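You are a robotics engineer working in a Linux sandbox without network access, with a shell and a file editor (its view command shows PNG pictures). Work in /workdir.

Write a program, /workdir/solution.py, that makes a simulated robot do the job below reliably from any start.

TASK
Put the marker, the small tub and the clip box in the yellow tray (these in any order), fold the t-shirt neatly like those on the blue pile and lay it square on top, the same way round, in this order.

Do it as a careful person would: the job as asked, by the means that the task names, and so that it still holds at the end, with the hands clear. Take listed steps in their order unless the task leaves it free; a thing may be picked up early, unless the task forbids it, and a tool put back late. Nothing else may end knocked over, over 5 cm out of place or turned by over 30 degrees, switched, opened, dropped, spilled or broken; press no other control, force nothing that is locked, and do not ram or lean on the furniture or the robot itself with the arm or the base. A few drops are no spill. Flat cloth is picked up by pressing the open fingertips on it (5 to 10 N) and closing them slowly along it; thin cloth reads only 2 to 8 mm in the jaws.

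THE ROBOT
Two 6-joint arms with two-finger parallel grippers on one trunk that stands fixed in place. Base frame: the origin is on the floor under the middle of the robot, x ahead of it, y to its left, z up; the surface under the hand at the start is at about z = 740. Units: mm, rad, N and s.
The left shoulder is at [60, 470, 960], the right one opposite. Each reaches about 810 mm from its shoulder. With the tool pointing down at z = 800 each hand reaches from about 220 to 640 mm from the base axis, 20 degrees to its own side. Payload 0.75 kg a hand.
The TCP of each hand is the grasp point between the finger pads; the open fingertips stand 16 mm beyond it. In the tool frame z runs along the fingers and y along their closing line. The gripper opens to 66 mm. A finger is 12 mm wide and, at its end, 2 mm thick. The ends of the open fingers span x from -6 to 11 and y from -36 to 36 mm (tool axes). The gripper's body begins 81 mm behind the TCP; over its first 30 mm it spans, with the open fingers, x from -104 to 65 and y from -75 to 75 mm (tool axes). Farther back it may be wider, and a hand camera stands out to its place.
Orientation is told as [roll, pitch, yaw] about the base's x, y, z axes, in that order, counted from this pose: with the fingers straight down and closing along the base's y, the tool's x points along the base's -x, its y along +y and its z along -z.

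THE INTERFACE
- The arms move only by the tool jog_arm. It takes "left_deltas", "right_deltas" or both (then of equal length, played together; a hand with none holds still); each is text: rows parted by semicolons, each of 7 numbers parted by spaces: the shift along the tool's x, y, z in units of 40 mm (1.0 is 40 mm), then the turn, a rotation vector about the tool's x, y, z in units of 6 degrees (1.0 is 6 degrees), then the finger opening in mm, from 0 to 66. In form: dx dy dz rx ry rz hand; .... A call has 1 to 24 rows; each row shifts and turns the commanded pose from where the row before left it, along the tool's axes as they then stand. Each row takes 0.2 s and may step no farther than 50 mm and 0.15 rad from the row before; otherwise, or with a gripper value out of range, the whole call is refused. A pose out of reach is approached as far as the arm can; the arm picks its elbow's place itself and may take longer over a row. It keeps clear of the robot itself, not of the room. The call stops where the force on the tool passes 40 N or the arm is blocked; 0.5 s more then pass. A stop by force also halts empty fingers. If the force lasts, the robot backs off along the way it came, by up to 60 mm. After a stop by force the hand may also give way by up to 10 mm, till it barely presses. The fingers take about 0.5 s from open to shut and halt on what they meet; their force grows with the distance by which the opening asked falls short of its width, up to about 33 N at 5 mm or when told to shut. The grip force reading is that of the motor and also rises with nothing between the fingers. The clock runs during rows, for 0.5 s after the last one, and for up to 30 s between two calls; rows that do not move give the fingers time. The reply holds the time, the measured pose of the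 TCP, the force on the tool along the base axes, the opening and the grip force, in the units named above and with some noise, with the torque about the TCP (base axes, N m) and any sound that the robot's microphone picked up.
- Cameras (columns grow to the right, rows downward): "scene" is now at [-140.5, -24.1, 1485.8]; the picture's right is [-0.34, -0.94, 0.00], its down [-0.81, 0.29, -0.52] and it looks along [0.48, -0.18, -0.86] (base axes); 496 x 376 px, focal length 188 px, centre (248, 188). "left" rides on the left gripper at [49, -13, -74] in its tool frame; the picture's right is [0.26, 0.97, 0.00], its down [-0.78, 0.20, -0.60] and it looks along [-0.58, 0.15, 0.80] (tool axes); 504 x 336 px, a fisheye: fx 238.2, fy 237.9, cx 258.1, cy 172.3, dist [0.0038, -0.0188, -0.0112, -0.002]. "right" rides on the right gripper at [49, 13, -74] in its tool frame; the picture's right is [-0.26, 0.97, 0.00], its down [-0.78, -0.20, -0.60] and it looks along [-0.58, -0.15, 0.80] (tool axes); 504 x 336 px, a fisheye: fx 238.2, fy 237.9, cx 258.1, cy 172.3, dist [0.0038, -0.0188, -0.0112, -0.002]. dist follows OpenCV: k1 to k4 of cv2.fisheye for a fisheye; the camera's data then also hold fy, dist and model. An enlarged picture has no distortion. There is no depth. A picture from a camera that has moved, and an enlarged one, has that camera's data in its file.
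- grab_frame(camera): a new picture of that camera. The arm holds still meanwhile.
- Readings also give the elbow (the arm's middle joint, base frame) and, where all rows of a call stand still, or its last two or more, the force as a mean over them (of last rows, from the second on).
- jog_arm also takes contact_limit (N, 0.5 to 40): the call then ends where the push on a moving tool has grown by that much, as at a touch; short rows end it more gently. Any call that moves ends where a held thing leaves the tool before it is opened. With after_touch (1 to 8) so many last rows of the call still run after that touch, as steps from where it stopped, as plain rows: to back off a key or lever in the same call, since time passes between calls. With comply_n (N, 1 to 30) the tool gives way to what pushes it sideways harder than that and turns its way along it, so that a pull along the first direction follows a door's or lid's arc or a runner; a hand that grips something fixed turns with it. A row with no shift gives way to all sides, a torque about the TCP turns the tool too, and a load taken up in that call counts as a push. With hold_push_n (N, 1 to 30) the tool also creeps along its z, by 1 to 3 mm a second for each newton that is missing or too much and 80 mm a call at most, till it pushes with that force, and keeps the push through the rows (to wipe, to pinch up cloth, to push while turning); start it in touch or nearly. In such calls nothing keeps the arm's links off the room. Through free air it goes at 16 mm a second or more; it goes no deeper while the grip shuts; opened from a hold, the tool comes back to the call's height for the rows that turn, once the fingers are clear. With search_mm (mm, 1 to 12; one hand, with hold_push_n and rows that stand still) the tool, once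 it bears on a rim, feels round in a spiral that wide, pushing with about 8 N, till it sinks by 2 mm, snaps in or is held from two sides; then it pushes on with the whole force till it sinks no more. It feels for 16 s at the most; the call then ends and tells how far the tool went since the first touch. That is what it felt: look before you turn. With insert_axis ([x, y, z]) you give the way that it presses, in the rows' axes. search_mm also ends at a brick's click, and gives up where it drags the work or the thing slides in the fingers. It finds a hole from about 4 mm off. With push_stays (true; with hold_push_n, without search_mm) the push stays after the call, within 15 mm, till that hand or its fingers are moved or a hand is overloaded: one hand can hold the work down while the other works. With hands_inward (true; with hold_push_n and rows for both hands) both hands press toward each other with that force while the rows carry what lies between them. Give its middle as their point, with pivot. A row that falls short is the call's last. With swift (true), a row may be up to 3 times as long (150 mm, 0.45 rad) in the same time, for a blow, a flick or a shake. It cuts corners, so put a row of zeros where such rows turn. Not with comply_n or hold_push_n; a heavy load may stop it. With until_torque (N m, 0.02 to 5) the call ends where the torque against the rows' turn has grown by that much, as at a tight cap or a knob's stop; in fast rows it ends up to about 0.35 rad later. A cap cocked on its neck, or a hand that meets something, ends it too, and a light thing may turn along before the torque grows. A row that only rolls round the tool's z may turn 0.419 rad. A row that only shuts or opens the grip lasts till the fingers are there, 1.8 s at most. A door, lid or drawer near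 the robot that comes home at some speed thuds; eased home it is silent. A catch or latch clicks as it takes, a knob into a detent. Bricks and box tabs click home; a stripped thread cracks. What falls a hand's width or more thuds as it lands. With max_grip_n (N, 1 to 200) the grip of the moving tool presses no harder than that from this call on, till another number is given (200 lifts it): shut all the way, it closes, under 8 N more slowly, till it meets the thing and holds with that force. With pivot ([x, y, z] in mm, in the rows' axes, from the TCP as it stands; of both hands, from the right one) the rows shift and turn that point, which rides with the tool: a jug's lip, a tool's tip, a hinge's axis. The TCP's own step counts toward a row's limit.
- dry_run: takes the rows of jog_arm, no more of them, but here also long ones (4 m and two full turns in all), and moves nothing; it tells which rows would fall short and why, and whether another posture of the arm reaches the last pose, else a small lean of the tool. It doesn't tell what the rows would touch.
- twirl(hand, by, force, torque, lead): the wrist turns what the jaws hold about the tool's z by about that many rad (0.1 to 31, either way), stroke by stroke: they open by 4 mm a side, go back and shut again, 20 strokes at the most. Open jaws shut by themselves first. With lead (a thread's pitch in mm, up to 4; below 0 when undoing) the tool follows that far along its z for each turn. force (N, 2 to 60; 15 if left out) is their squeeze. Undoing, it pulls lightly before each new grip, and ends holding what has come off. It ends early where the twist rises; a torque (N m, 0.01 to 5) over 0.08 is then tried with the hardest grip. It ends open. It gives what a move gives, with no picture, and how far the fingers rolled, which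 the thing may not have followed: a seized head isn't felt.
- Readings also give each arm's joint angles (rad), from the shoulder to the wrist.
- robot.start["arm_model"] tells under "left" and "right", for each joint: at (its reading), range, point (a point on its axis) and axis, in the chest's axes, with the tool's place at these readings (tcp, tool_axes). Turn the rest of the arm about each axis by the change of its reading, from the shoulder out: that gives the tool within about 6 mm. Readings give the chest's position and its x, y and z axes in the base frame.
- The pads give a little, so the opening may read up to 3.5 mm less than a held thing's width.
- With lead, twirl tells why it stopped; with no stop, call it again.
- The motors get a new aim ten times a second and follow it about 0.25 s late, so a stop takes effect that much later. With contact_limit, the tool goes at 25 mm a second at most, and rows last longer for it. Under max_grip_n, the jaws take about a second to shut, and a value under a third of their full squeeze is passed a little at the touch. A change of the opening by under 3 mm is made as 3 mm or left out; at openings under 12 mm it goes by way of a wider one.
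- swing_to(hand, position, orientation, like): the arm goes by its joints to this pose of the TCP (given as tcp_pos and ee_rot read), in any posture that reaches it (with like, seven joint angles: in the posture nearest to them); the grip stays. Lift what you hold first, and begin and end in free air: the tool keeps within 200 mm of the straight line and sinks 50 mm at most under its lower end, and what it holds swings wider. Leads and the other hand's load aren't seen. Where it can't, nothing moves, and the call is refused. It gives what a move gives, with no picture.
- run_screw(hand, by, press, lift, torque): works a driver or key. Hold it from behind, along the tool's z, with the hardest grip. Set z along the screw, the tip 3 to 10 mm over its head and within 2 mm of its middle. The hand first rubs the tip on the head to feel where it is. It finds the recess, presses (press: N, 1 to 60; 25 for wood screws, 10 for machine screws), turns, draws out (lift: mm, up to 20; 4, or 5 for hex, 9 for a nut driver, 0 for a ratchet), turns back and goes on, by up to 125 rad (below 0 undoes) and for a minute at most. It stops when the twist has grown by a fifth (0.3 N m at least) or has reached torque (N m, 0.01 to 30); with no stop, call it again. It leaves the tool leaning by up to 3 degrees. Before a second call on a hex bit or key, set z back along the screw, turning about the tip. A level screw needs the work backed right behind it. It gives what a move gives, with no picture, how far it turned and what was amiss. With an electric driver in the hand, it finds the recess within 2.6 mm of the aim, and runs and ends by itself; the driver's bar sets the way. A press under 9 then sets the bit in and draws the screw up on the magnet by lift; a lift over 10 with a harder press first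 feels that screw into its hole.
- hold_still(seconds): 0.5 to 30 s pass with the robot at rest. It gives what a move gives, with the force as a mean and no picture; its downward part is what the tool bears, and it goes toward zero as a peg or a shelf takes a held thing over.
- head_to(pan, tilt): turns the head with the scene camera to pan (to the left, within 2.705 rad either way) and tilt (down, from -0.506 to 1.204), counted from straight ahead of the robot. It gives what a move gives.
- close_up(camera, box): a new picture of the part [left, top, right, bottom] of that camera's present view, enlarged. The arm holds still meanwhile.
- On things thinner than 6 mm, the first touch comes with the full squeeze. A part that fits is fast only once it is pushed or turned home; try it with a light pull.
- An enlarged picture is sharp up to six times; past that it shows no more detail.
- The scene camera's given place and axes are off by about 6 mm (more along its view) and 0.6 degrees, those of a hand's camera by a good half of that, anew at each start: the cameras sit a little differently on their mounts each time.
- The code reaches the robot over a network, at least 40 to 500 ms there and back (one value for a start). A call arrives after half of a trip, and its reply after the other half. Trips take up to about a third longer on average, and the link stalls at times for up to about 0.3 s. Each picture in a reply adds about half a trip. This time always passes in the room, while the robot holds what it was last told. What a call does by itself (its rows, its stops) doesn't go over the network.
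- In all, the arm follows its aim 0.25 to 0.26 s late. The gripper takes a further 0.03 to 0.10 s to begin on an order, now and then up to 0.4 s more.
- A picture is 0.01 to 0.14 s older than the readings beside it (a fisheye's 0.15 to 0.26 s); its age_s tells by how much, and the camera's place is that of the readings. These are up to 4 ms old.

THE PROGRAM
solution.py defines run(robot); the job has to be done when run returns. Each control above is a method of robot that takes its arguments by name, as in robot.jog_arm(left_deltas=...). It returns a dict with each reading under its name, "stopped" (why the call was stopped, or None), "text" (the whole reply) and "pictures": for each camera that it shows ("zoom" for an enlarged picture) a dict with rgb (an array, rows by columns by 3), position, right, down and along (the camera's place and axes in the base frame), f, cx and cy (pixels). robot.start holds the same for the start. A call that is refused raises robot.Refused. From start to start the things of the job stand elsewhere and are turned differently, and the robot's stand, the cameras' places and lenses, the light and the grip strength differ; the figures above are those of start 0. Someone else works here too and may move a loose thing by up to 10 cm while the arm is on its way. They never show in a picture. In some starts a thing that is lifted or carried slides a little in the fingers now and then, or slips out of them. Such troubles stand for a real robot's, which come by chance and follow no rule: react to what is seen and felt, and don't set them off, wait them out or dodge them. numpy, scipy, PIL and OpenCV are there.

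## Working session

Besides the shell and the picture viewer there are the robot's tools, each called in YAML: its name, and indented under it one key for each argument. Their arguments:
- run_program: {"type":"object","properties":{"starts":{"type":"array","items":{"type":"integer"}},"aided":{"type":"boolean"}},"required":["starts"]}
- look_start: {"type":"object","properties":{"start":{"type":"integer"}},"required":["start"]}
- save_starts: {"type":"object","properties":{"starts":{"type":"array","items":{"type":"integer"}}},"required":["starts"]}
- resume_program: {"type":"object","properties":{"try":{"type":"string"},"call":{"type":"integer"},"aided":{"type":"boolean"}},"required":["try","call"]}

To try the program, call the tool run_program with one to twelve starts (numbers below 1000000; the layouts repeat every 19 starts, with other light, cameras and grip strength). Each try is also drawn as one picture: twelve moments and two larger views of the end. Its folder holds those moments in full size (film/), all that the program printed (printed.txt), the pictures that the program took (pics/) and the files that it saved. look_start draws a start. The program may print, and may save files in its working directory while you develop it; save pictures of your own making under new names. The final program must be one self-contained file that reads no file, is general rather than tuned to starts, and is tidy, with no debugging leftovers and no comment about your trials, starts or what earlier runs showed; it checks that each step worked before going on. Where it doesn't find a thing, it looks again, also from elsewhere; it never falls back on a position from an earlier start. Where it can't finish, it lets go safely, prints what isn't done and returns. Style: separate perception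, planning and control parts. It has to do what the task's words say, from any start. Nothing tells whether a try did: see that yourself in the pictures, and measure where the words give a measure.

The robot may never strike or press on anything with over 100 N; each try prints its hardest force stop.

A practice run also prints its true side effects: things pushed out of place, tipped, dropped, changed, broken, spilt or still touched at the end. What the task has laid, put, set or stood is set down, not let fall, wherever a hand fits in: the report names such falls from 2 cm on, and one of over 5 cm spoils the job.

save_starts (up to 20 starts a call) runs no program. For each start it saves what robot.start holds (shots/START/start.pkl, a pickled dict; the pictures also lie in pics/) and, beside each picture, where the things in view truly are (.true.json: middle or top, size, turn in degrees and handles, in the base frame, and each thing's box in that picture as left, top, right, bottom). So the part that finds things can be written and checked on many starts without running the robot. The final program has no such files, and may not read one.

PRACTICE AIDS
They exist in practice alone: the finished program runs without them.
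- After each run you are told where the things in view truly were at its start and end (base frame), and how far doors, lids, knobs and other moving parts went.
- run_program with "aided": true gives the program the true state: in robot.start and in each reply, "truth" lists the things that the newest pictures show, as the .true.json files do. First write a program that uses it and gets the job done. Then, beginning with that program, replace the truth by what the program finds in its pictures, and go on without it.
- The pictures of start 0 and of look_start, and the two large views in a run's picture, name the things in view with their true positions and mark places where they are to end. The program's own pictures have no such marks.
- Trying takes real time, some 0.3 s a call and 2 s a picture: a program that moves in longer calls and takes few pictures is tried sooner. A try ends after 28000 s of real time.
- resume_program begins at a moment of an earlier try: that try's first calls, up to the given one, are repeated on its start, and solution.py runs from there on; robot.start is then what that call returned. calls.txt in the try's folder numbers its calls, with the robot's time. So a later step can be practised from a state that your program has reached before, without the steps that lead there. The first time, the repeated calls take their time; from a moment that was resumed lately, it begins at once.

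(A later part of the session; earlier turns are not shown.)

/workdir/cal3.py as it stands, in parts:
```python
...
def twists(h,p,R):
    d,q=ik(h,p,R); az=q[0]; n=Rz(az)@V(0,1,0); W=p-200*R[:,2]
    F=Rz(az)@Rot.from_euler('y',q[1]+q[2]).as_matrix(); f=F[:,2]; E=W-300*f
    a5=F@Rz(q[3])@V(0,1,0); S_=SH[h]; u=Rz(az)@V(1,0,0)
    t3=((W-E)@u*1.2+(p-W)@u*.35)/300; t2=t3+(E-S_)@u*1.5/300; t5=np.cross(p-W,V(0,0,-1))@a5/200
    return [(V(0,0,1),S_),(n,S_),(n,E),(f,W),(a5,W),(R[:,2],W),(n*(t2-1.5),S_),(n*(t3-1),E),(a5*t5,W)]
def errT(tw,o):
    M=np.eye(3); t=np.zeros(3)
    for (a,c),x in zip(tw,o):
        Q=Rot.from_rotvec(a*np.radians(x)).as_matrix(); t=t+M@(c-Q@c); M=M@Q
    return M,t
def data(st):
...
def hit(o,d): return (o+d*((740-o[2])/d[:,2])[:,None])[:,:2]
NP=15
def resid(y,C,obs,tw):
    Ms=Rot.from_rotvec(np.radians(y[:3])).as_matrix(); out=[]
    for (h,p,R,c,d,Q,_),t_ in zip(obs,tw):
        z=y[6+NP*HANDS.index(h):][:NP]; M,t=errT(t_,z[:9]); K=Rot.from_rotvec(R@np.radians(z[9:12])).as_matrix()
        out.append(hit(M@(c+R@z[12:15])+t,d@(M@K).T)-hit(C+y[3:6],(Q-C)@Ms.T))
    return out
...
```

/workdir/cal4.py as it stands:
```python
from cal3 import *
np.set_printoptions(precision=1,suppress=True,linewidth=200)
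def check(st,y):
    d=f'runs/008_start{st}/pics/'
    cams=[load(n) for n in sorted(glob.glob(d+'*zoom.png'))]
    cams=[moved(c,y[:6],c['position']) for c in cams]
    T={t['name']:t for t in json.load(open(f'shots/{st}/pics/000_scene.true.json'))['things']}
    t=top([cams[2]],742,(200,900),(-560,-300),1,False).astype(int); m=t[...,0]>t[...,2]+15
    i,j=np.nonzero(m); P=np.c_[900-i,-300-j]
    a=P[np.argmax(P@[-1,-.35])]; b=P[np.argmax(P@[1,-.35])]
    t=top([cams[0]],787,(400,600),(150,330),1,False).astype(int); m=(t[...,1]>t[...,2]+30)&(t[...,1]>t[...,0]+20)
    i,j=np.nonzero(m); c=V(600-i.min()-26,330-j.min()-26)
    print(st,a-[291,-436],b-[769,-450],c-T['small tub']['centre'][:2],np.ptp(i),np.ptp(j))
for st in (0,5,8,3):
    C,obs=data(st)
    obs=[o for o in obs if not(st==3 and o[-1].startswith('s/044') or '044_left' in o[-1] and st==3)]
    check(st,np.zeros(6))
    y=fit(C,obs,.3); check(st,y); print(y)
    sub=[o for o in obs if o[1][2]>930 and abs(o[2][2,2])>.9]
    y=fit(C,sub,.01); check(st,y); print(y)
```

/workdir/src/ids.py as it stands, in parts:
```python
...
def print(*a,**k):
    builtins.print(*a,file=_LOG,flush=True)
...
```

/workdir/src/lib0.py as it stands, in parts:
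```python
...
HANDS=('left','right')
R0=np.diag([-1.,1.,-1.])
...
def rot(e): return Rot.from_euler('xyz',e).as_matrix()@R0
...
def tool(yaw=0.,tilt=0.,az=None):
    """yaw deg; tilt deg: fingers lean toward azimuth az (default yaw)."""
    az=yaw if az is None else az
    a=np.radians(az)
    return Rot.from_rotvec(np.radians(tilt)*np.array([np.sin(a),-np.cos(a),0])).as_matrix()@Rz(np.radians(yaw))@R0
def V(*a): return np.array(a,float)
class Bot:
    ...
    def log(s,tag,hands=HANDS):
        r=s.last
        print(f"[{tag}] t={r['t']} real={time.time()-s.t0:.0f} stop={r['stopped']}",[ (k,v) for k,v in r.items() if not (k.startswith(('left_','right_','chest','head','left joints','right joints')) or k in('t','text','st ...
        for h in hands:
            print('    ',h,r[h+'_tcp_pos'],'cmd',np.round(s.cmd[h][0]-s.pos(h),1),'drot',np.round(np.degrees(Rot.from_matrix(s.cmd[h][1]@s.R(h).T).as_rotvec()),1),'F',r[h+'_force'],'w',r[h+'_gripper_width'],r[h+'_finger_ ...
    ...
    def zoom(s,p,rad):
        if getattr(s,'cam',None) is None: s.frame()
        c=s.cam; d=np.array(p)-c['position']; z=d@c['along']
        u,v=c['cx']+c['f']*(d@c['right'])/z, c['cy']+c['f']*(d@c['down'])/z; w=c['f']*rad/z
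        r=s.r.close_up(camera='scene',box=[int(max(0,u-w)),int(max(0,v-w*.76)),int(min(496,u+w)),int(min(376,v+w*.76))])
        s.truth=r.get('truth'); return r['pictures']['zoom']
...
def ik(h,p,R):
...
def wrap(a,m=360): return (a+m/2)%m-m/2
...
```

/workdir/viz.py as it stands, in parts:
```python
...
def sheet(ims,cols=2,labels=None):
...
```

```bash
cd /workdir && cat > cal5.py <<'EOF'
from cal3 import *
exec(open('cal4.py').read().split('for st in')[0])
def fit2(C,obs,sj=3,tipw=0,sag=.2):
    tw=[twists(*o[:3]) for o in obs]
    sig=np.r_[[.4]*3,[4.5]*3,([sj,sj,sj,3,3,3,sag,sag,sag]+[.25]*3+[2.5]*3)*2]
    std=[(k,V(450,s*300,800)) for k,s in((0,1),(1,-1))]; st=[twists(HANDS[k],p,R0) for k,p in std]
    def tip(y):
        o=[]
        for (k,p),t_ in zip(std,st):
            M,t=errT(t_,y[6+NP*k:][:9]); o.append(M@p+t-p)
        return np.concatenate(o)
    f=lambda y:np.r_[np.concatenate(resid(y,C,obs,tw)).ravel()/2.5,y/sig*W,tip(y)*tipw*W]
    y=least_squares(f,np.zeros(36),loss='soft_l1',f_scale=.6,x_scale=sig).x
    return y,tip(y),np.median(np.linalg.norm(np.concatenate(resid(y,C,obs,tw)),axis=1))
for st in (0,5,8,3):
    C,obs=data(st)
    sub=[o for o in obs if o[1][2]>930 and abs(o[2][2,2])>.9 and '044_l' not in o[-1]]
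    for W,sj,tw in ((.3,3,0),(2,2,0),(2,2,.3),(2,2,1)):
        y,t,r=fit2(C,sub,sj,tw); check(st,y); print('   ',y[6:12],y[21:27],y[18:21],y[33:36],'tip',t,round(r,2))
EOF
time python3 cal5.py
```

```text
0 [3 0] [-3  1] [0. 2.] 59 53
    [-1.1  0.2  0.1  3.3 -0.  -1.5] [ 0.6  0.5 -0.2 -1.8 -0.2 -0.6] [ 2.  -4.  -3.5] [-0.1  3.1 -9.4] tip [-0.5  1.1 -1.5  0.5  0.2 -2.8] 0.85
0 [3 0] [-3  2] [0. 2.] 59 53
    [-1.1  0.2 -0.1  3.3  0.  -1.7] [ 0.6  0.4 -0.2 -1.8 -0.1 -0.7] [ 2.1 -3.9 -3.6] [-0.1  3.  -8.8] tip [ 0.3  0.6 -1.2  0.7  0.3 -2.2] 0.86
0 [3 0] [-3  2] [0. 2.] 59 53
    [-1.1  0.2 -0.1  3.3  0.  -1.7] [ 0.6  0.4 -0.2 -1.8 -0.1 -0.7] [ 2.  -3.9 -3.4] [-0.1  3.1 -8.6] tip [ 0.3  0.6 -1.   0.6  0.3 -2. ] 0.86
0 [3 0] [-4  0] [0. 2.] 59 53
    [-1.1  0.1 -0.1  3.3  0.  -1.7] [ 0.6  0.3 -0.1 -1.8 -0.1 -0.7] [ 2.  -3.9 -2.9] [-0.2  3.1 -8.3] tip [ 0.3  0.4 -0.6  0.4  0.1 -1.7] 0.86
5 [-1  1] [-10   4] [-9.  0.] 58 51
    [-0.1 -0.6  1.1  0.9  0.5  3.2] [ 0.4 -0.2  0.5 -0.3  0.9  0.8] [ 2.3  1.4 -4.6] [-0.4  1.  -3.4] tip [-7.2  4.8 -0.7 -7.  -0.9 -1.1] 0.9
5 [0 0] [-10   4] [-9.  0.] 58 51
    [-0.1 -0.6  1.   0.9  0.5  3.1] [ 0.4 -0.1  0.2 -0.3  1.   0.7] [ 2.3  1.3 -4.7] [-0.2  0.8 -2.9] tip [-5.7  4.1 -0.  -5.1 -0.1 -0.1] 0.92
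5 [-1  1] [-10   4] [-9.  0.] 58 51
    [-0.1 -0.6  0.9  0.9  0.5  3.1] [ 0.4 -0.1  0.2 -0.3  1.   0.7] [ 2.4  1.3 -4.6] [-0.2  0.8 -2.7] tip [-5.5  4.   0.1 -4.9 -0.1  0. ] 0.93
5 [0 0] [-10   3] [-9.  0.] 57 51
    [-0.1 -0.5  0.8  0.9  0.6  3.1] [ 0.4 -0.1  0.1 -0.3  1.1  0.7] [ 2.4  1.3 -4.5] [-0.1  0.7 -2.6] tip [-5.1  3.9  0.1 -4.5 -0.   0.1] 0.93
8 [11  3] [5 6] [1. 2.] 59 53
    [ 1.4 -0.5  0.8 -2.5 -0.9 -1.7] [ 1.2 -0.1 -0.3 -2.4 -1.6  0.9] [ 5.9  0.1 -4. ] [-3.5 -4.3  1.1] tip [-0.2  3.9 -0.   6.5  6.1  2.1] 0.82
8 [11  3] [5 6] [1. 2.] 59 53
    [ 1.4 -0.5  0.7 -2.5 -0.9 -1.8] [ 1.2 -0.  -0.2 -2.4 -1.6  0.9] [ 5.8  0.  -3.9] [-3.3 -4.3  0.5] tip [1.2 3.2 0.8 5.8 5.6 1.2] 0.83
8 [11  3] [5 6] [1. 1.] 59 52
    [ 1.3 -0.5  0.7 -2.5 -0.9 -1.8] [ 1.2 -0.  -0.1 -2.4 -1.7  0.9] [ 5.8 -0.  -4. ] [-3.3 -4.3  0.3] tip [1.1 3.2 0.7 5.5 5.4 0.9] 0.83
8 [10  4] [5 7] [1. 1.] 59 52
    [ 1.3 -0.5  0.8 -2.5 -1.  -1.8] [ 1.2 -0.1  0.  -2.4 -1.8  0.9] [ 5.7 -0.1 -4.5] [-3.3 -4.3 -0.3] tip [0.8 3.1 0.3 4.9 5.  0.4] 0.84
3 [ 3 -4] [ -6 -13] [ 12. -12.] 57 51
    [-0.8  0.7 -0.6 -0.8 -4.   2.5] [-1.2 -0.5  1.  -0.2 -0.6 -2.3] [ 3.4 -1.1 -4.4] [-2.1  0.1 -2.4] tip [ 11.7 -14.2  -1.5   0.6  -9.9  -0.4] 0.86
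3 [ 3 -4] [ -6 -13] [ 12. -12.] 57 50
    [-0.8  0.6 -0.6 -0.8 -4.   2.4] [-1.2 -0.5  0.7 -0.2 -0.5 -2.3] [ 3.3 -1.  -4. ] [-2.   0.1 -1.9] tip [ 11.6 -14.1  -1.1   1.8  -9.2   0.4] 0.85
3 [ 3 -4] [ -6 -12] [ 12. -12.] 57 50
    [-0.8  0.5 -0.5 -0.8 -4.   2.4] [-1.2 -0.5  0.8 -0.2 -0.6 -2.3] [ 3.3 -1.  -3.8] [-2.   0.1 -2. ] tip [ 11.4 -13.9  -1.    1.7  -9.2   0.3] 0.86
3 [ 3 -3] [ -6 -12] [ 11. -11.] 56 51
    [-0.8  0.3 -0.3 -0.8 -4.1  2.4] [-1.1 -0.5  0.8 -0.2 -0.6 -2.3] [ 3.2 -0.9 -3.3] [-2.1  0.2 -2.3] tip [ 10.9 -13.5  -0.4   1.3  -9.1   0. ] 0.86
real	0m23.856s
user	0m44.726s
sys	0m0.187s
```

```bash
cd /workdir && cat > cal6.py <<'EOF'
from cal3 import *
exec(open('cal4.py').read().split('for st in')[0])
NP=18
def err(t_,z):
    M,t=errT(t_,z[:9]); return M,t+z[15:18]
def resid(y,C,obs,tw):
    Ms=Rot.from_rotvec(np.radians(y[:3])).as_matrix(); out=[]
    for (h,p,R,c,d,Q,_),t_ in zip(obs,tw):
        z=y[6+NP*HANDS.index(h):][:NP]; M,t=err(t_,z); K=Rot.from_rotvec(R@np.radians(z[9:12])).as_matrix()
        out.append(hit(M@(c+R@z[12:15])+t,d@(M@K).T)-hit(C+y[3:6],(Q-C)@Ms.T))
    return out
def fit2(C,obs,sj=3,tipw=0,sag=.2):
    tw=[twists(*o[:3]) for o in obs]
    sig=np.r_[[.4]*3,[4.5]*3,([sj,sj,sj,3,3,3,sag,sag,sag]+[.25]*3+[2.5]*3+[10,10,5])*2]
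    std=[(k,V(450,s*300,800)) for k,s in((0,1),(1,-1))]; st=[twists(HANDS[k],p,R0) for k,p in std]
    def tip(y):
        o=[]
        for (k,p),t_ in zip(std,st):
            M,t=err(t_,y[6+NP*k:][:NP]); o.append(M@p+t-p)
        return np.concatenate(o)
    f=lambda y:np.r_[np.concatenate(resid(y,C,obs,tw)).ravel()/2.5,y/sig*W,tip(y)*tipw*W]
    y=least_squares(f,np.zeros(42),loss='soft_l1',f_scale=.6,x_scale=sig).x
    return y,tip(y),np.median(np.linalg.norm(np.concatenate(resid(y,C,obs,tw)),axis=1))
for st in (0,5,8,3):
    C,obs=data(st)
    sub=[o for o in obs if o[1][2]>870 and '044_l' not in o[-1]]
    for W,sj,tw in ((1,1,0),(1,1,.3)):
        y,t,r=fit2(C,sub,sj,tw); check(st,y); print('   L',y[6:24],'\n   R',y[24:],'tip',t,round(r,2))
EOF
time python3 cal6.py
```

```text
0 [1 0] [-7  1] [-3.  1.] 59 53
   L [-1.  -0.1  0.   3.3  0.2 -1.6  0.2 -0.3  0.2 -0.4  0.2 -0.   2.  -3.6 -3.6 -2.6 -2.9 -2.5] 
   R [ 0.7  0.2 -0.  -1.8 -0.  -0.7  0.1 -0.2 -0.2  0.1 -0.2 -0.   0.1  2.3 -8.8 -1.4  0.9 -1.4] tip [-2.6 -1.2 -2.1 -1.8  1.  -3. ] 0.89
0 [3 0] [-5  2] [-1.  1.] 59 53
   L [-1.  -0.1  0.   3.3  0.2 -1.6  0.2 -0.3  0.2 -0.4  0.2 -0.   2.  -3.6 -3.4 -0.7 -2.7 -2.3] 
   R [ 0.6  0.2 -0.  -1.8 -0.1 -0.7  0.1 -0.1 -0.1  0.1 -0.2 -0.   0.1  2.3 -8.6  0.1  1.  -1.1] tip [-0.8 -1.2 -1.9 -0.2  1.  -2.7] 0.89
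5 [-6  1] [-15   4] [-12.   2.] 58 51
   L [-0.3 -0.4  0.9  0.9  0.4  3.1  0.1 -0.1  0.   0.1 -0.  -0.   2.5  1.3 -5.4 -3.1  4.   0.6] 
   R [ 0.2  0.   0.6 -0.3  0.5  0.8  0.1 -0.1 -0.1  0.3  0.1 -0.  -0.3  1.1 -7.1 -6.1  1.5 -1.2] tip [ -9.2   6.5  -0.3 -11.7  -0.1  -3.6] 0.93
5 [2 1] [-6  4] [-4.  1.] 57 52
   L [-0.3 -0.4  0.9  0.9  0.4  3.1  0.1 -0.1  0.   0.1 -0.  -0.   2.5  1.3 -5.3  5.6  2.6  0.6] 
   R [ 0.2  0.   0.5 -0.3  0.5  0.8  0.1 -0.1 -0.1  0.3  0.1 -0.  -0.3  1.1 -6.8  2.6  0.1 -0.9] tip [-0.5  5.1 -0.3 -3.  -1.4 -3.4] 0.93
8 [9 5] [3 2] [5. 0.] 58 53
   L [ 0.9 -0.3  0.5 -2.5 -0.7 -1.8  0.  -0.5 -0.1  0.3 -0.4 -0.   6.3 -0.5 -6.6  6.3  2.2 -3.3] 
   R [ 0.7 -0.1 -0.2 -2.4 -1.6  0.9  0.1  0.3 -0.2  0.1  0.2  0.  -2.7 -4.2 -2.  -1.3  2.7 -4. ] tip [ 6.2  2.2 -3.1  6.2  4.8 -2.2] 0.97
8 [4 1] [-2  0] [ 1. -3.] 59 53
   L [ 0.8 -0.3  0.5 -2.5 -0.7 -1.8  0.  -0.5 -0.1  0.3 -0.4 -0.   6.3 -0.5 -6.4  1.8  0.1 -2.9] 
   R [ 0.6 -0.1 -0.2 -2.4 -1.6  0.9  0.1  0.3 -0.2  0.1  0.2  0.  -2.7 -4.1 -1.9 -7.2  0.6 -3.7] tip [ 1.4 -0.5 -2.8  0.5  2.1 -1.9] 0.97
3 [6 1] [-3 -1] [ 3. -3.] 56 51
   L [  0.2   0.7  -0.7  -0.8  -3.9   2.4  -0.2   0.   -0.3   0.5  -0.    0.    3.5  -1.4  -6.  -13.2   0.5  -2.8] 
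   R [-0.1 -0.5  1.2 -0.2 -0.9 -2.3  0.  -0.3 -0.2 -0.1 -0.  -0.  -1.9  0.6 -6.3  4.1  0.2 -3.3] tip [ 2.1 -6.6 -3.8  1.4 -2.6 -4.3] 0.96
3 [6 4] [-3  3] [1. 0.] 56 51
   L [  0.3   0.7  -0.7  -0.8  -4.    2.4  -0.2  -0.   -0.2   0.5  -0.    0.    3.5  -1.5  -5.6 -15.6   2.9  -2.3] 
   R [-0.  -0.5  1.1 -0.2 -0.9 -2.3  0.  -0.3 -0.2 -0.  -0.  -0.  -1.9  0.7 -6.   3.7  2.4 -2.9] tip [ 0.1 -3.3 -3.4  0.7  0.4 -3.9] 0.96
real	0m19.228s
user	0m30.741s
sys	0m0.124s
```

```bash
cd /workdir && python3 -c "
from viz import *
d='runs/003_start0/pics/'
ims=[cv2.resize(cv2.imread(d+n+'.png'),(750,600),interpolation=cv2.INTER_CUBIC) for n in ('017_zoom','016_right')]
zs=sorted(glob.glob('runs/006_start0/pics/*zoom.png'))
ims+=[cv2.resize(cv2.imread(z),(750,568),interpolation=cv2.INTER_CUBIC) for z in (zs[0],zs[-2])]
cv2.imwrite('tmp/a.png',sheet(ims,2))
"; grep -A2 -E "SHIRT|pinch|\[up" runs/006_start0/log.txt runs/006_start0/printed.txt 2>/dev/null| cut -c1-420 | head -20
```

```text
runs/006_start0/log.txt:[pinch] t=88.2 real=154 stop=None []
runs/006_start0/log.txt-     left [416.7, -9.3, 760.5] cmd [-1.8  2.   1.8] drot [0.9 1.7 0.3] F [0.2, -0.5, 11.4] w 2.9 33.2
runs/006_start0/log.txt-     right [324.8, -410.7, 758.6] cmd [-1.5 -1.1  0. ] drot [-0.1  0.6 -0.1] F [1.3, 0.1, 7.3] w 3.2 32.9
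runs/006_start0/log.txt:[up] t=93.9 real=201 stop=None []
runs/006_start0/log.txt-     left [510.2, 190.8, 1361.6] cmd [ 9.8 24.2 38.4] drot [-0.4 -1.8  3.4] F [4.2, -16.7, 1.3] w 3.0 33.2
runs/006_start0/log.txt-     right [526.7, -409.8, 1380.8] cmd [ -6.7 -25.2  19.2] drot [-1.  -2.5 -3.8] F [-2.4, 13.7, -4.6] w 3.6 33.1
runs/006_start0/log.txt:   SHIRT {'centre': [542.0, -112.0, 1136.0], 'corners': [[505.0, 178.0, 1350.0], [554.0, -469.0, 961.0], [570.0, -468.0, 970.0], [550.0, 188.0, 1335.0]], 'top_z': 1393.0, 'own_corners': [[567.0, -469.0, 956.0], [542.0, -412.0, 1350.0], [529.0, 198.0, 1344.0], [531.0, -75.0, 773.0]], 'lies_open': 0.1, 'neck': [503.0, 91.0, 1039.0]}
runs/006_start0/log.txt-[down] t=102.8 real=260 stop=None []
runs/006_start0/log.txt-     left [272.7, 192.7, 790.3] cmd [-2.7 22.3 -0.3] drot [4.4 3.3 0.5] F [1.7, -23.2, 1.7] w 3.2 33.5
--
runs/006_start0/log.txt:   SHIRT {'centre': [480.0, -64.0, 750.0], 'corners': [[232.0, -276.0, 745.0], [662.0, -429.0, 742.0], [667.0, 95.0, 742.0], [247.0, 217.0, 742.0]], 'top_z': 803.0, 'own_corners': [[662.0, -429.0, 742.0], [232.0, -276.0, 745.0], [272.0, 223.0, 745.0], [543.0, -50.0, 741.0]], 'lies_open': 0.67, 'neck': [622.0, 126.0, 745.0]}
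```

View /workdir/tmp/a.png

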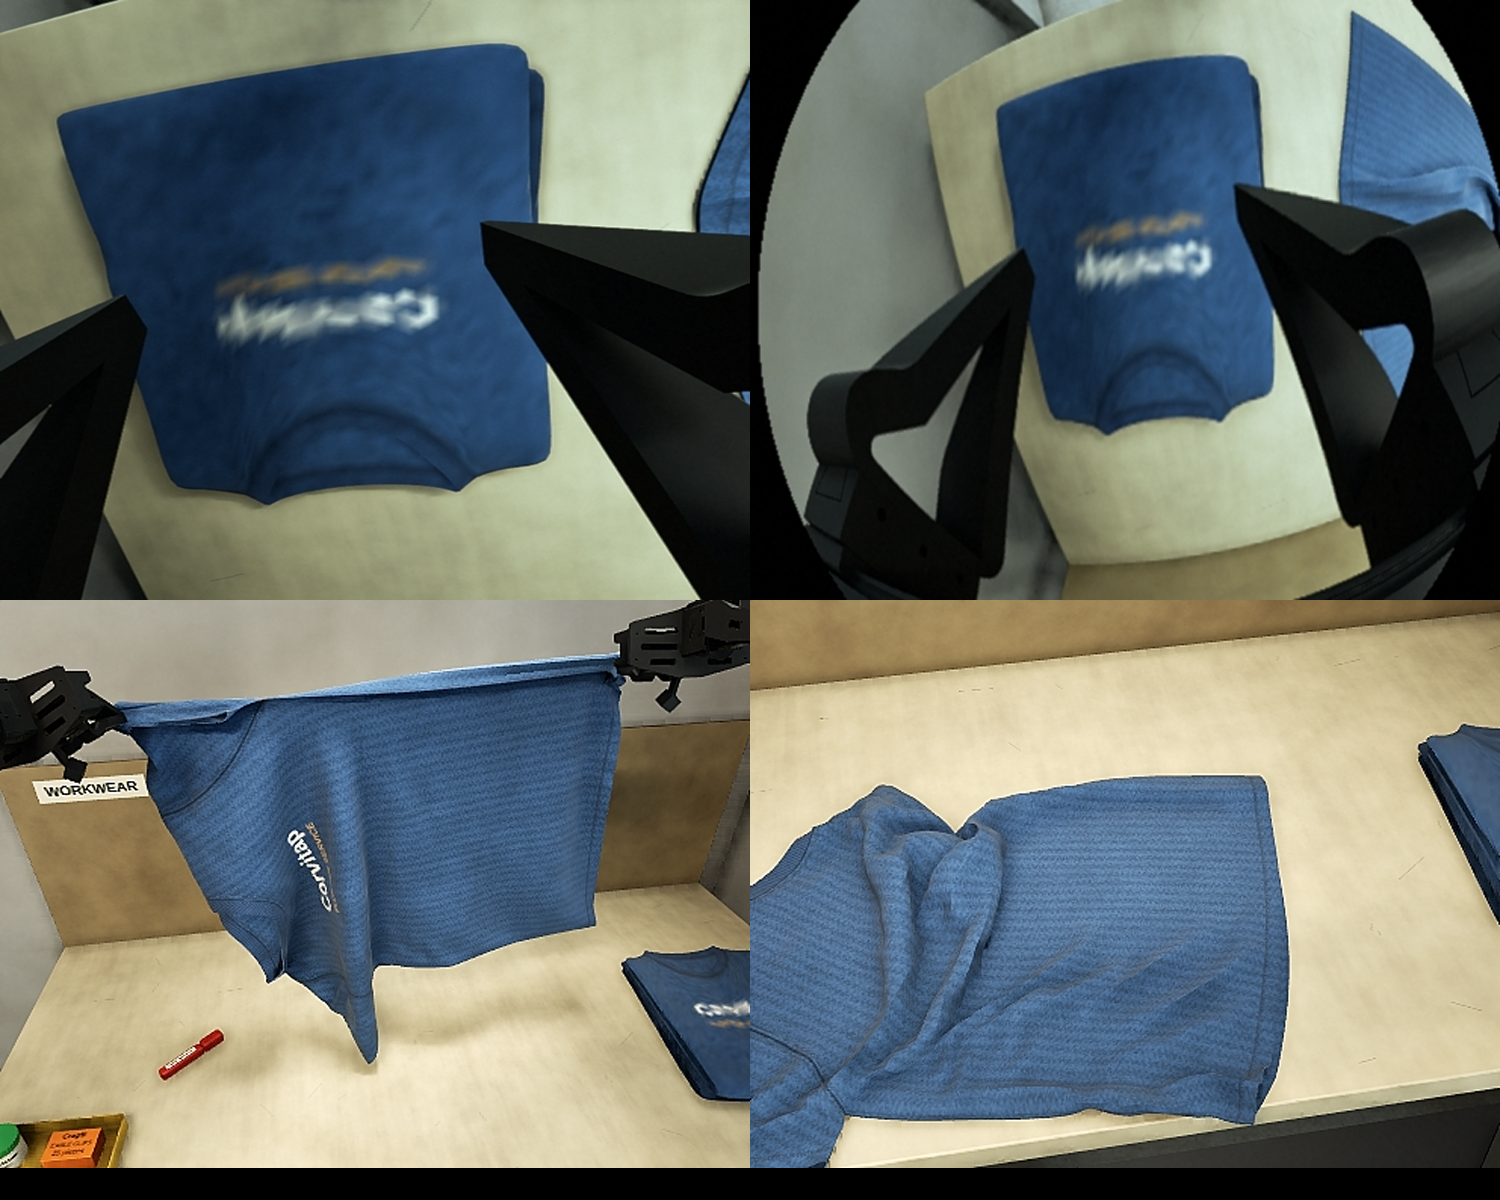

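```bash
cd /workdir && cat > sag.py <<'EOF'
import re,numpy as np
exec(open('src/lib0.py').read())
np.set_printoptions(precision=2,suppress=True,linewidth=200)
for st in (0,3):
    prev=None
    for l in open(f'runs/008_start{st}/log.txt'):
        if not l.startswith('POSE'): continue
        w=l.split(); h=w[1]; x,y,z,yaw,t=map(float,w[2:7]); s=1 if h=='left' else -1
        a=re.findall(r'\[([^\]]*)\]',l); p=V(*eval(a[0])); e=V(*eval(a[1])); J=V(*eval(a[2]))
        qc=np.degrees(ik(h,V(x,s*y,z),tool(s*yaw,t))[1]); qm=np.degrees(ik(h,p,rot(e))[1])
        print(st,h[0],(p-V(x,s*y,z)).round(1),'dq',wrap(qm-qc),'move',None if prev is None else wrap(qc-prev).round(),qc.round()[[1,2,4]]); prev=qc
EOF
python3 sag.py
```

```text
0 l [-0.1  0.8  0.8] dq [ 0.24 -0.03 -0.12 -0.14  0.24  0.27] move None [-10. 113.  77.]
0 l [-0.6 -0.1 -1.9] dq [ 0.06  0.15  0.22 -0.17 -0.11 -0.39] move [ 0.  0.  0.  0.  0. 50.] [-10. 113.  77.]
0 l [-2.6  2.  -5.6] dq [ 0.1  -0.    1.22  0.07 -0.64  0.04] move [ -7.  38. -40.  -7.  20. -57.] [28. 73. 98.]
0 l [-2.4 -0.4 -7.3] dq [ 0.03  0.63  0.36 -0.29  0.18 -0.1 ] move [ 12.   1.  -4.   7. -16.  12.] [29. 69. 82.]
0 l [-1.5  1.5 -5.8] dq [ 0.08 -0.09  1.27  0.05 -0.58  0.41] move [-11.   6. -19.   0.  13. -61.] [35. 50. 95.]
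0 l [-0.7  1.4 -6.3] dq [ 0.08  0.3   0.69  0.11 -0.23 -0.53] move [  0.   0.   0.   0.   0. 120.] [35. 50. 95.]
0 l [ -0.1   2.3 -12.6] dq [ 0.19  0.82  1.05 -0.06 -0.38  0.11] move [-28.  -4.   8.   0.  -3. -53.] [30. 58. 92.]
0 l [-1.   0.7 -6.8] dq [-0.01  0.5   0.43 -0.15  0.05 -0.02] move [-16.   7. -13.   0.   5. -61.] [38. 45. 97.]
0 l [-1.3  0.9 -5. ] dq [ 0.16  0.7  -0.54 -0.31  1.02  0.14] move [ 55.  -1.   8.   3. -27.  55.] [36. 53. 71.]
0 l [ 1.5  2.  -8. ] dq [ 0.22  1.99 -2.64  0.02  1.87 -0.07] move [-33.  15. -31.  -2.  10.   7.] [52. 23. 81.]
0 l [ -2.2   1.8 -10.2] dq [-0.18 -1.11  3.8   0.22 -1.54 -0.25] move [-29.   2.  -2.   2.  -5.  -4.] [53. 20. 76.]
0 l [-1.5 -2.4 -9.1] dq [-0.62  1.91 -0.17  0.12 -0.36 -0.48] move [ 34. -57. 106.  -2. -19. -21.] [ -3. 126.  57.]
0 r [-0.4 -1.1  0.2] dq [-0.25  0.13 -0.17  0.1   0.43 -0.04] move [ 49.  -7. -13.   0.  20.  39.] [-10. 113.  77.]
0 r [-0.6 -0.5 -2.3] dq [ 0.03  0.22  0.22 -0.15 -0.05  0.56] move [  0.   0.   0.   0.   0. -50.] [-10. 113.  77.]
0 r [-1.8 -2.6 -5.1] dq [-0.16  0.12  0.92 -0.2  -0.42 -0.08] move [  7.  38. -40.   7.  20.  57.] [28. 73. 98.]
0 r [-3.9 -0.6 -6.7] dq [ 0.01  0.43  0.59 -0.03  0.37  0.18] move [-12.   1.  -4.  -7. -16. -12.] [29. 69. 82.]
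0 r [-0.5 -2.2 -6.3] dq [-0.24  0.41  0.49  0.08 -0.01 -0.56] move [ 11.   6. -19.   0.  13.  61.] [35. 50. 95.]
0 r [ 0.1 -0.5 -8.2] dq [-0.02  0.78  0.22 -0.1  -0.03  0.25] move [   0.    0.    0.   -0.    0. -120.] [35. 50. 95.]
0 r [-0.7 -2.9 -6.5] dq [-0.14  0.26  0.81 -0.07  0.02 -0.17] move [28. -4.  8.  0. -3. 53.] [30. 58. 92.]
0 r [ 0.5 -1.6 -8.4] dq [-0.11  0.08  1.48 -0.04 -0.87 -0.41] move [ 16.   7. -13.   0.   5.  61.] [38. 45. 97.]
0 r [ -4.9   1.7 -11.1] dq [ 0.29 -0.23  2.28 -0.21 -0.92  0.44] move [-55.  -1.   8.  -3. -27. -55.] [36. 53. 71.]
0 r [ -2.2  -3.8 -12. ] dq [-0.11 -2.04  5.94 -0.06 -2.68  0.2 ] move [ 33.  15. -31.   2.  10.  -7.] [52. 23. 81.]
0 r [  1.3  -2.7 -11.6] dq [-0.2  -1.39  4.65  0.01 -2.25 -0.13] move [29.  2. -2. -2. -5.  4.] [53. 20. 76.]
0 r [-0.6  0.3 -7.3] dq [ 0.15  1.45 -0.03 -0.06 -0.32  0.09] move [-34. -57. 106.   2. -19.  21.] [ -3. 126.  57.]
3 l [-0.2  1.3 -0.2] dq [ 0.27  0.06 -0.02 -0.05  0.18  0.28] move None [-10. 113.  77.]
3 l [-0.2  0.2 -1.8] dq [ 0.01  0.25  0.1   0.03 -0.02 -0.32] move [ 0.  0.  0.  0.  0. 50.] [-10. 113.  77.]
3 l [-1.6  2.9 -5. ] dq [0.16 0.37 0.54 0.28 0.03 0.3 ] move [ -7.  38. -40.  -7.  20. -57.] [28. 73. 98.]
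3 l [-2.9  0.1 -7. ] dq [-0.05  0.36  0.76  0.03 -0.13 -0.05] move [ 12.   1.  -4.   7. -16.  12.] [29. 69. 82.]
3 l [-1.9  2.4 -7.8] dq [ 0.11 -0.13  1.72  0.18 -0.8   0.22] move [-11.   6. -19.   0.  13. -61.] [35. 50. 95.]
3 l [-0.7  1.5 -7. ] dq [ 0.12  0.28  0.85  0.04 -0.37 -0.21] move [  0.   0.   0.   0.   0. 120.] [35. 50. 95.]
3 l [-0.8  2.2 -9.8] dq [ 0.07  0.27  1.43  0.07 -0.72 -0.  ] move [-28.  -4.   8.   0.  -3. -53.] [30. 58. 92.]
3 l [ 0.7  2.7 -7.3] dq [ 0.29  0.07  1.29 -0.24 -0.46  0.5 ] move [-16.   7. -13.   0.   5. -61.] [38. 45. 97.]
3 l [-4.2 -0.5 -9.5] dq [-0.08  0.08  1.38 -0.06 -0.14 -0.01] move [ 55.  -1.   8.   3. -27.  55.] [36. 53. 71.]
3 l [  2.3   1.3 -20.8] dq [ 0.22  2.02 -0.35  0.01  0.24 -0.08] move [-33.  15. -31.  -2.  10.   7.] [52. 23. 81.]
3 l [  0.9   2.3 -12. ] dq [ 0.14 -0.63  3.19  0.02 -1.31 -0.05] move [-29.   2.  -2.   2.  -5.  -4.] [53. 20. 76.]
3 l [-0.9  0.  -6.9] dq [-0.21  1.43 -0.11  0.19 -0.05  0.01] move [ 34. -57. 106.  -2. -19. -21.] [ -3. 126.  57.]
3 r [ 0.2 -1.1  0.6] dq [-0.31  0.02 -0.14  0.14  0.2  -0.22] move [ 49.  -7. -13.   0.  20.  39.] [-10. 113.  77.]
3 r [-0.1 -0.4 -1.3] dq [-0.04  0.18  0.07 -0.04  0.    0.18] move [  0.   0.   0.   0.   0. -50.] [-10. 113.  77.]
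3 r [-1.3 -2.4 -5.1] dq [-0.02  0.22  0.72 -0.48 -0.34 -0.19] move [  7.  38. -40.   7.  20.  57.] [28. 73. 98.]
3 r [-2.6  0.4 -6.8] dq [0.02 0.59 0.34 0.17 0.26 0.11] move [-12.   1.  -4.  -7. -16. -12.] [29. 69. 82.]
3 r [-1.2 -1.7 -7. ] dq [-0.19  0.09  1.19  0.15 -0.55 -0.39] move [ 11.   6. -19.   0.  13.  61.] [35. 50. 95.]
3 r [-0.8 -1.5 -7.2] dq [-0.15  0.47  0.57  0.06 -0.05  0.13] move [   0.    0.    0.   -0.    0. -120.] [35. 50. 95.]
3 r [  0.   -2.5 -11.5] dq [-0.17  0.9   0.69 -0.05  0.01 -0.27] move [28. -4.  8.  0. -3. 53.] [30. 58. 92.]
3 r [ 0.4 -1.8 -7.1] dq [-0.08  0.22  0.97 -0.12 -0.35 -0.33] move [ 16.   7. -13.   0.   5.  61.] [38. 45. 97.]
3 r [-3.2  0.6 -8.9] dq [ 0.19  0.08  1.33 -0.3  -0.39  0.51] move [-55.  -1.   8.  -3. -27. -55.] [36. 53. 71.]
3 r [  0.6  -1.1 -11.1] dq [-0.05  0.99 -0.07 -0.2   0.31  0.26] move [ 33.  15. -31.   2.  10.  -7.] [52. 23. 81.]
3 r [  0.2  -3.  -11.6] dq [-0.09 -1.44  4.69 -0.09 -2.06  0.1 ] move [29.  2. -2. -2. -5.  4.] [53. 20. 76.]
3 r [-0.8 -0.1 -8.4] dq [ 0.07  1.57  0.08  0.   -0.44  0.04] move [-34. -57. 106.   2. -19.  21.] [ -3. 126.  57.]
```

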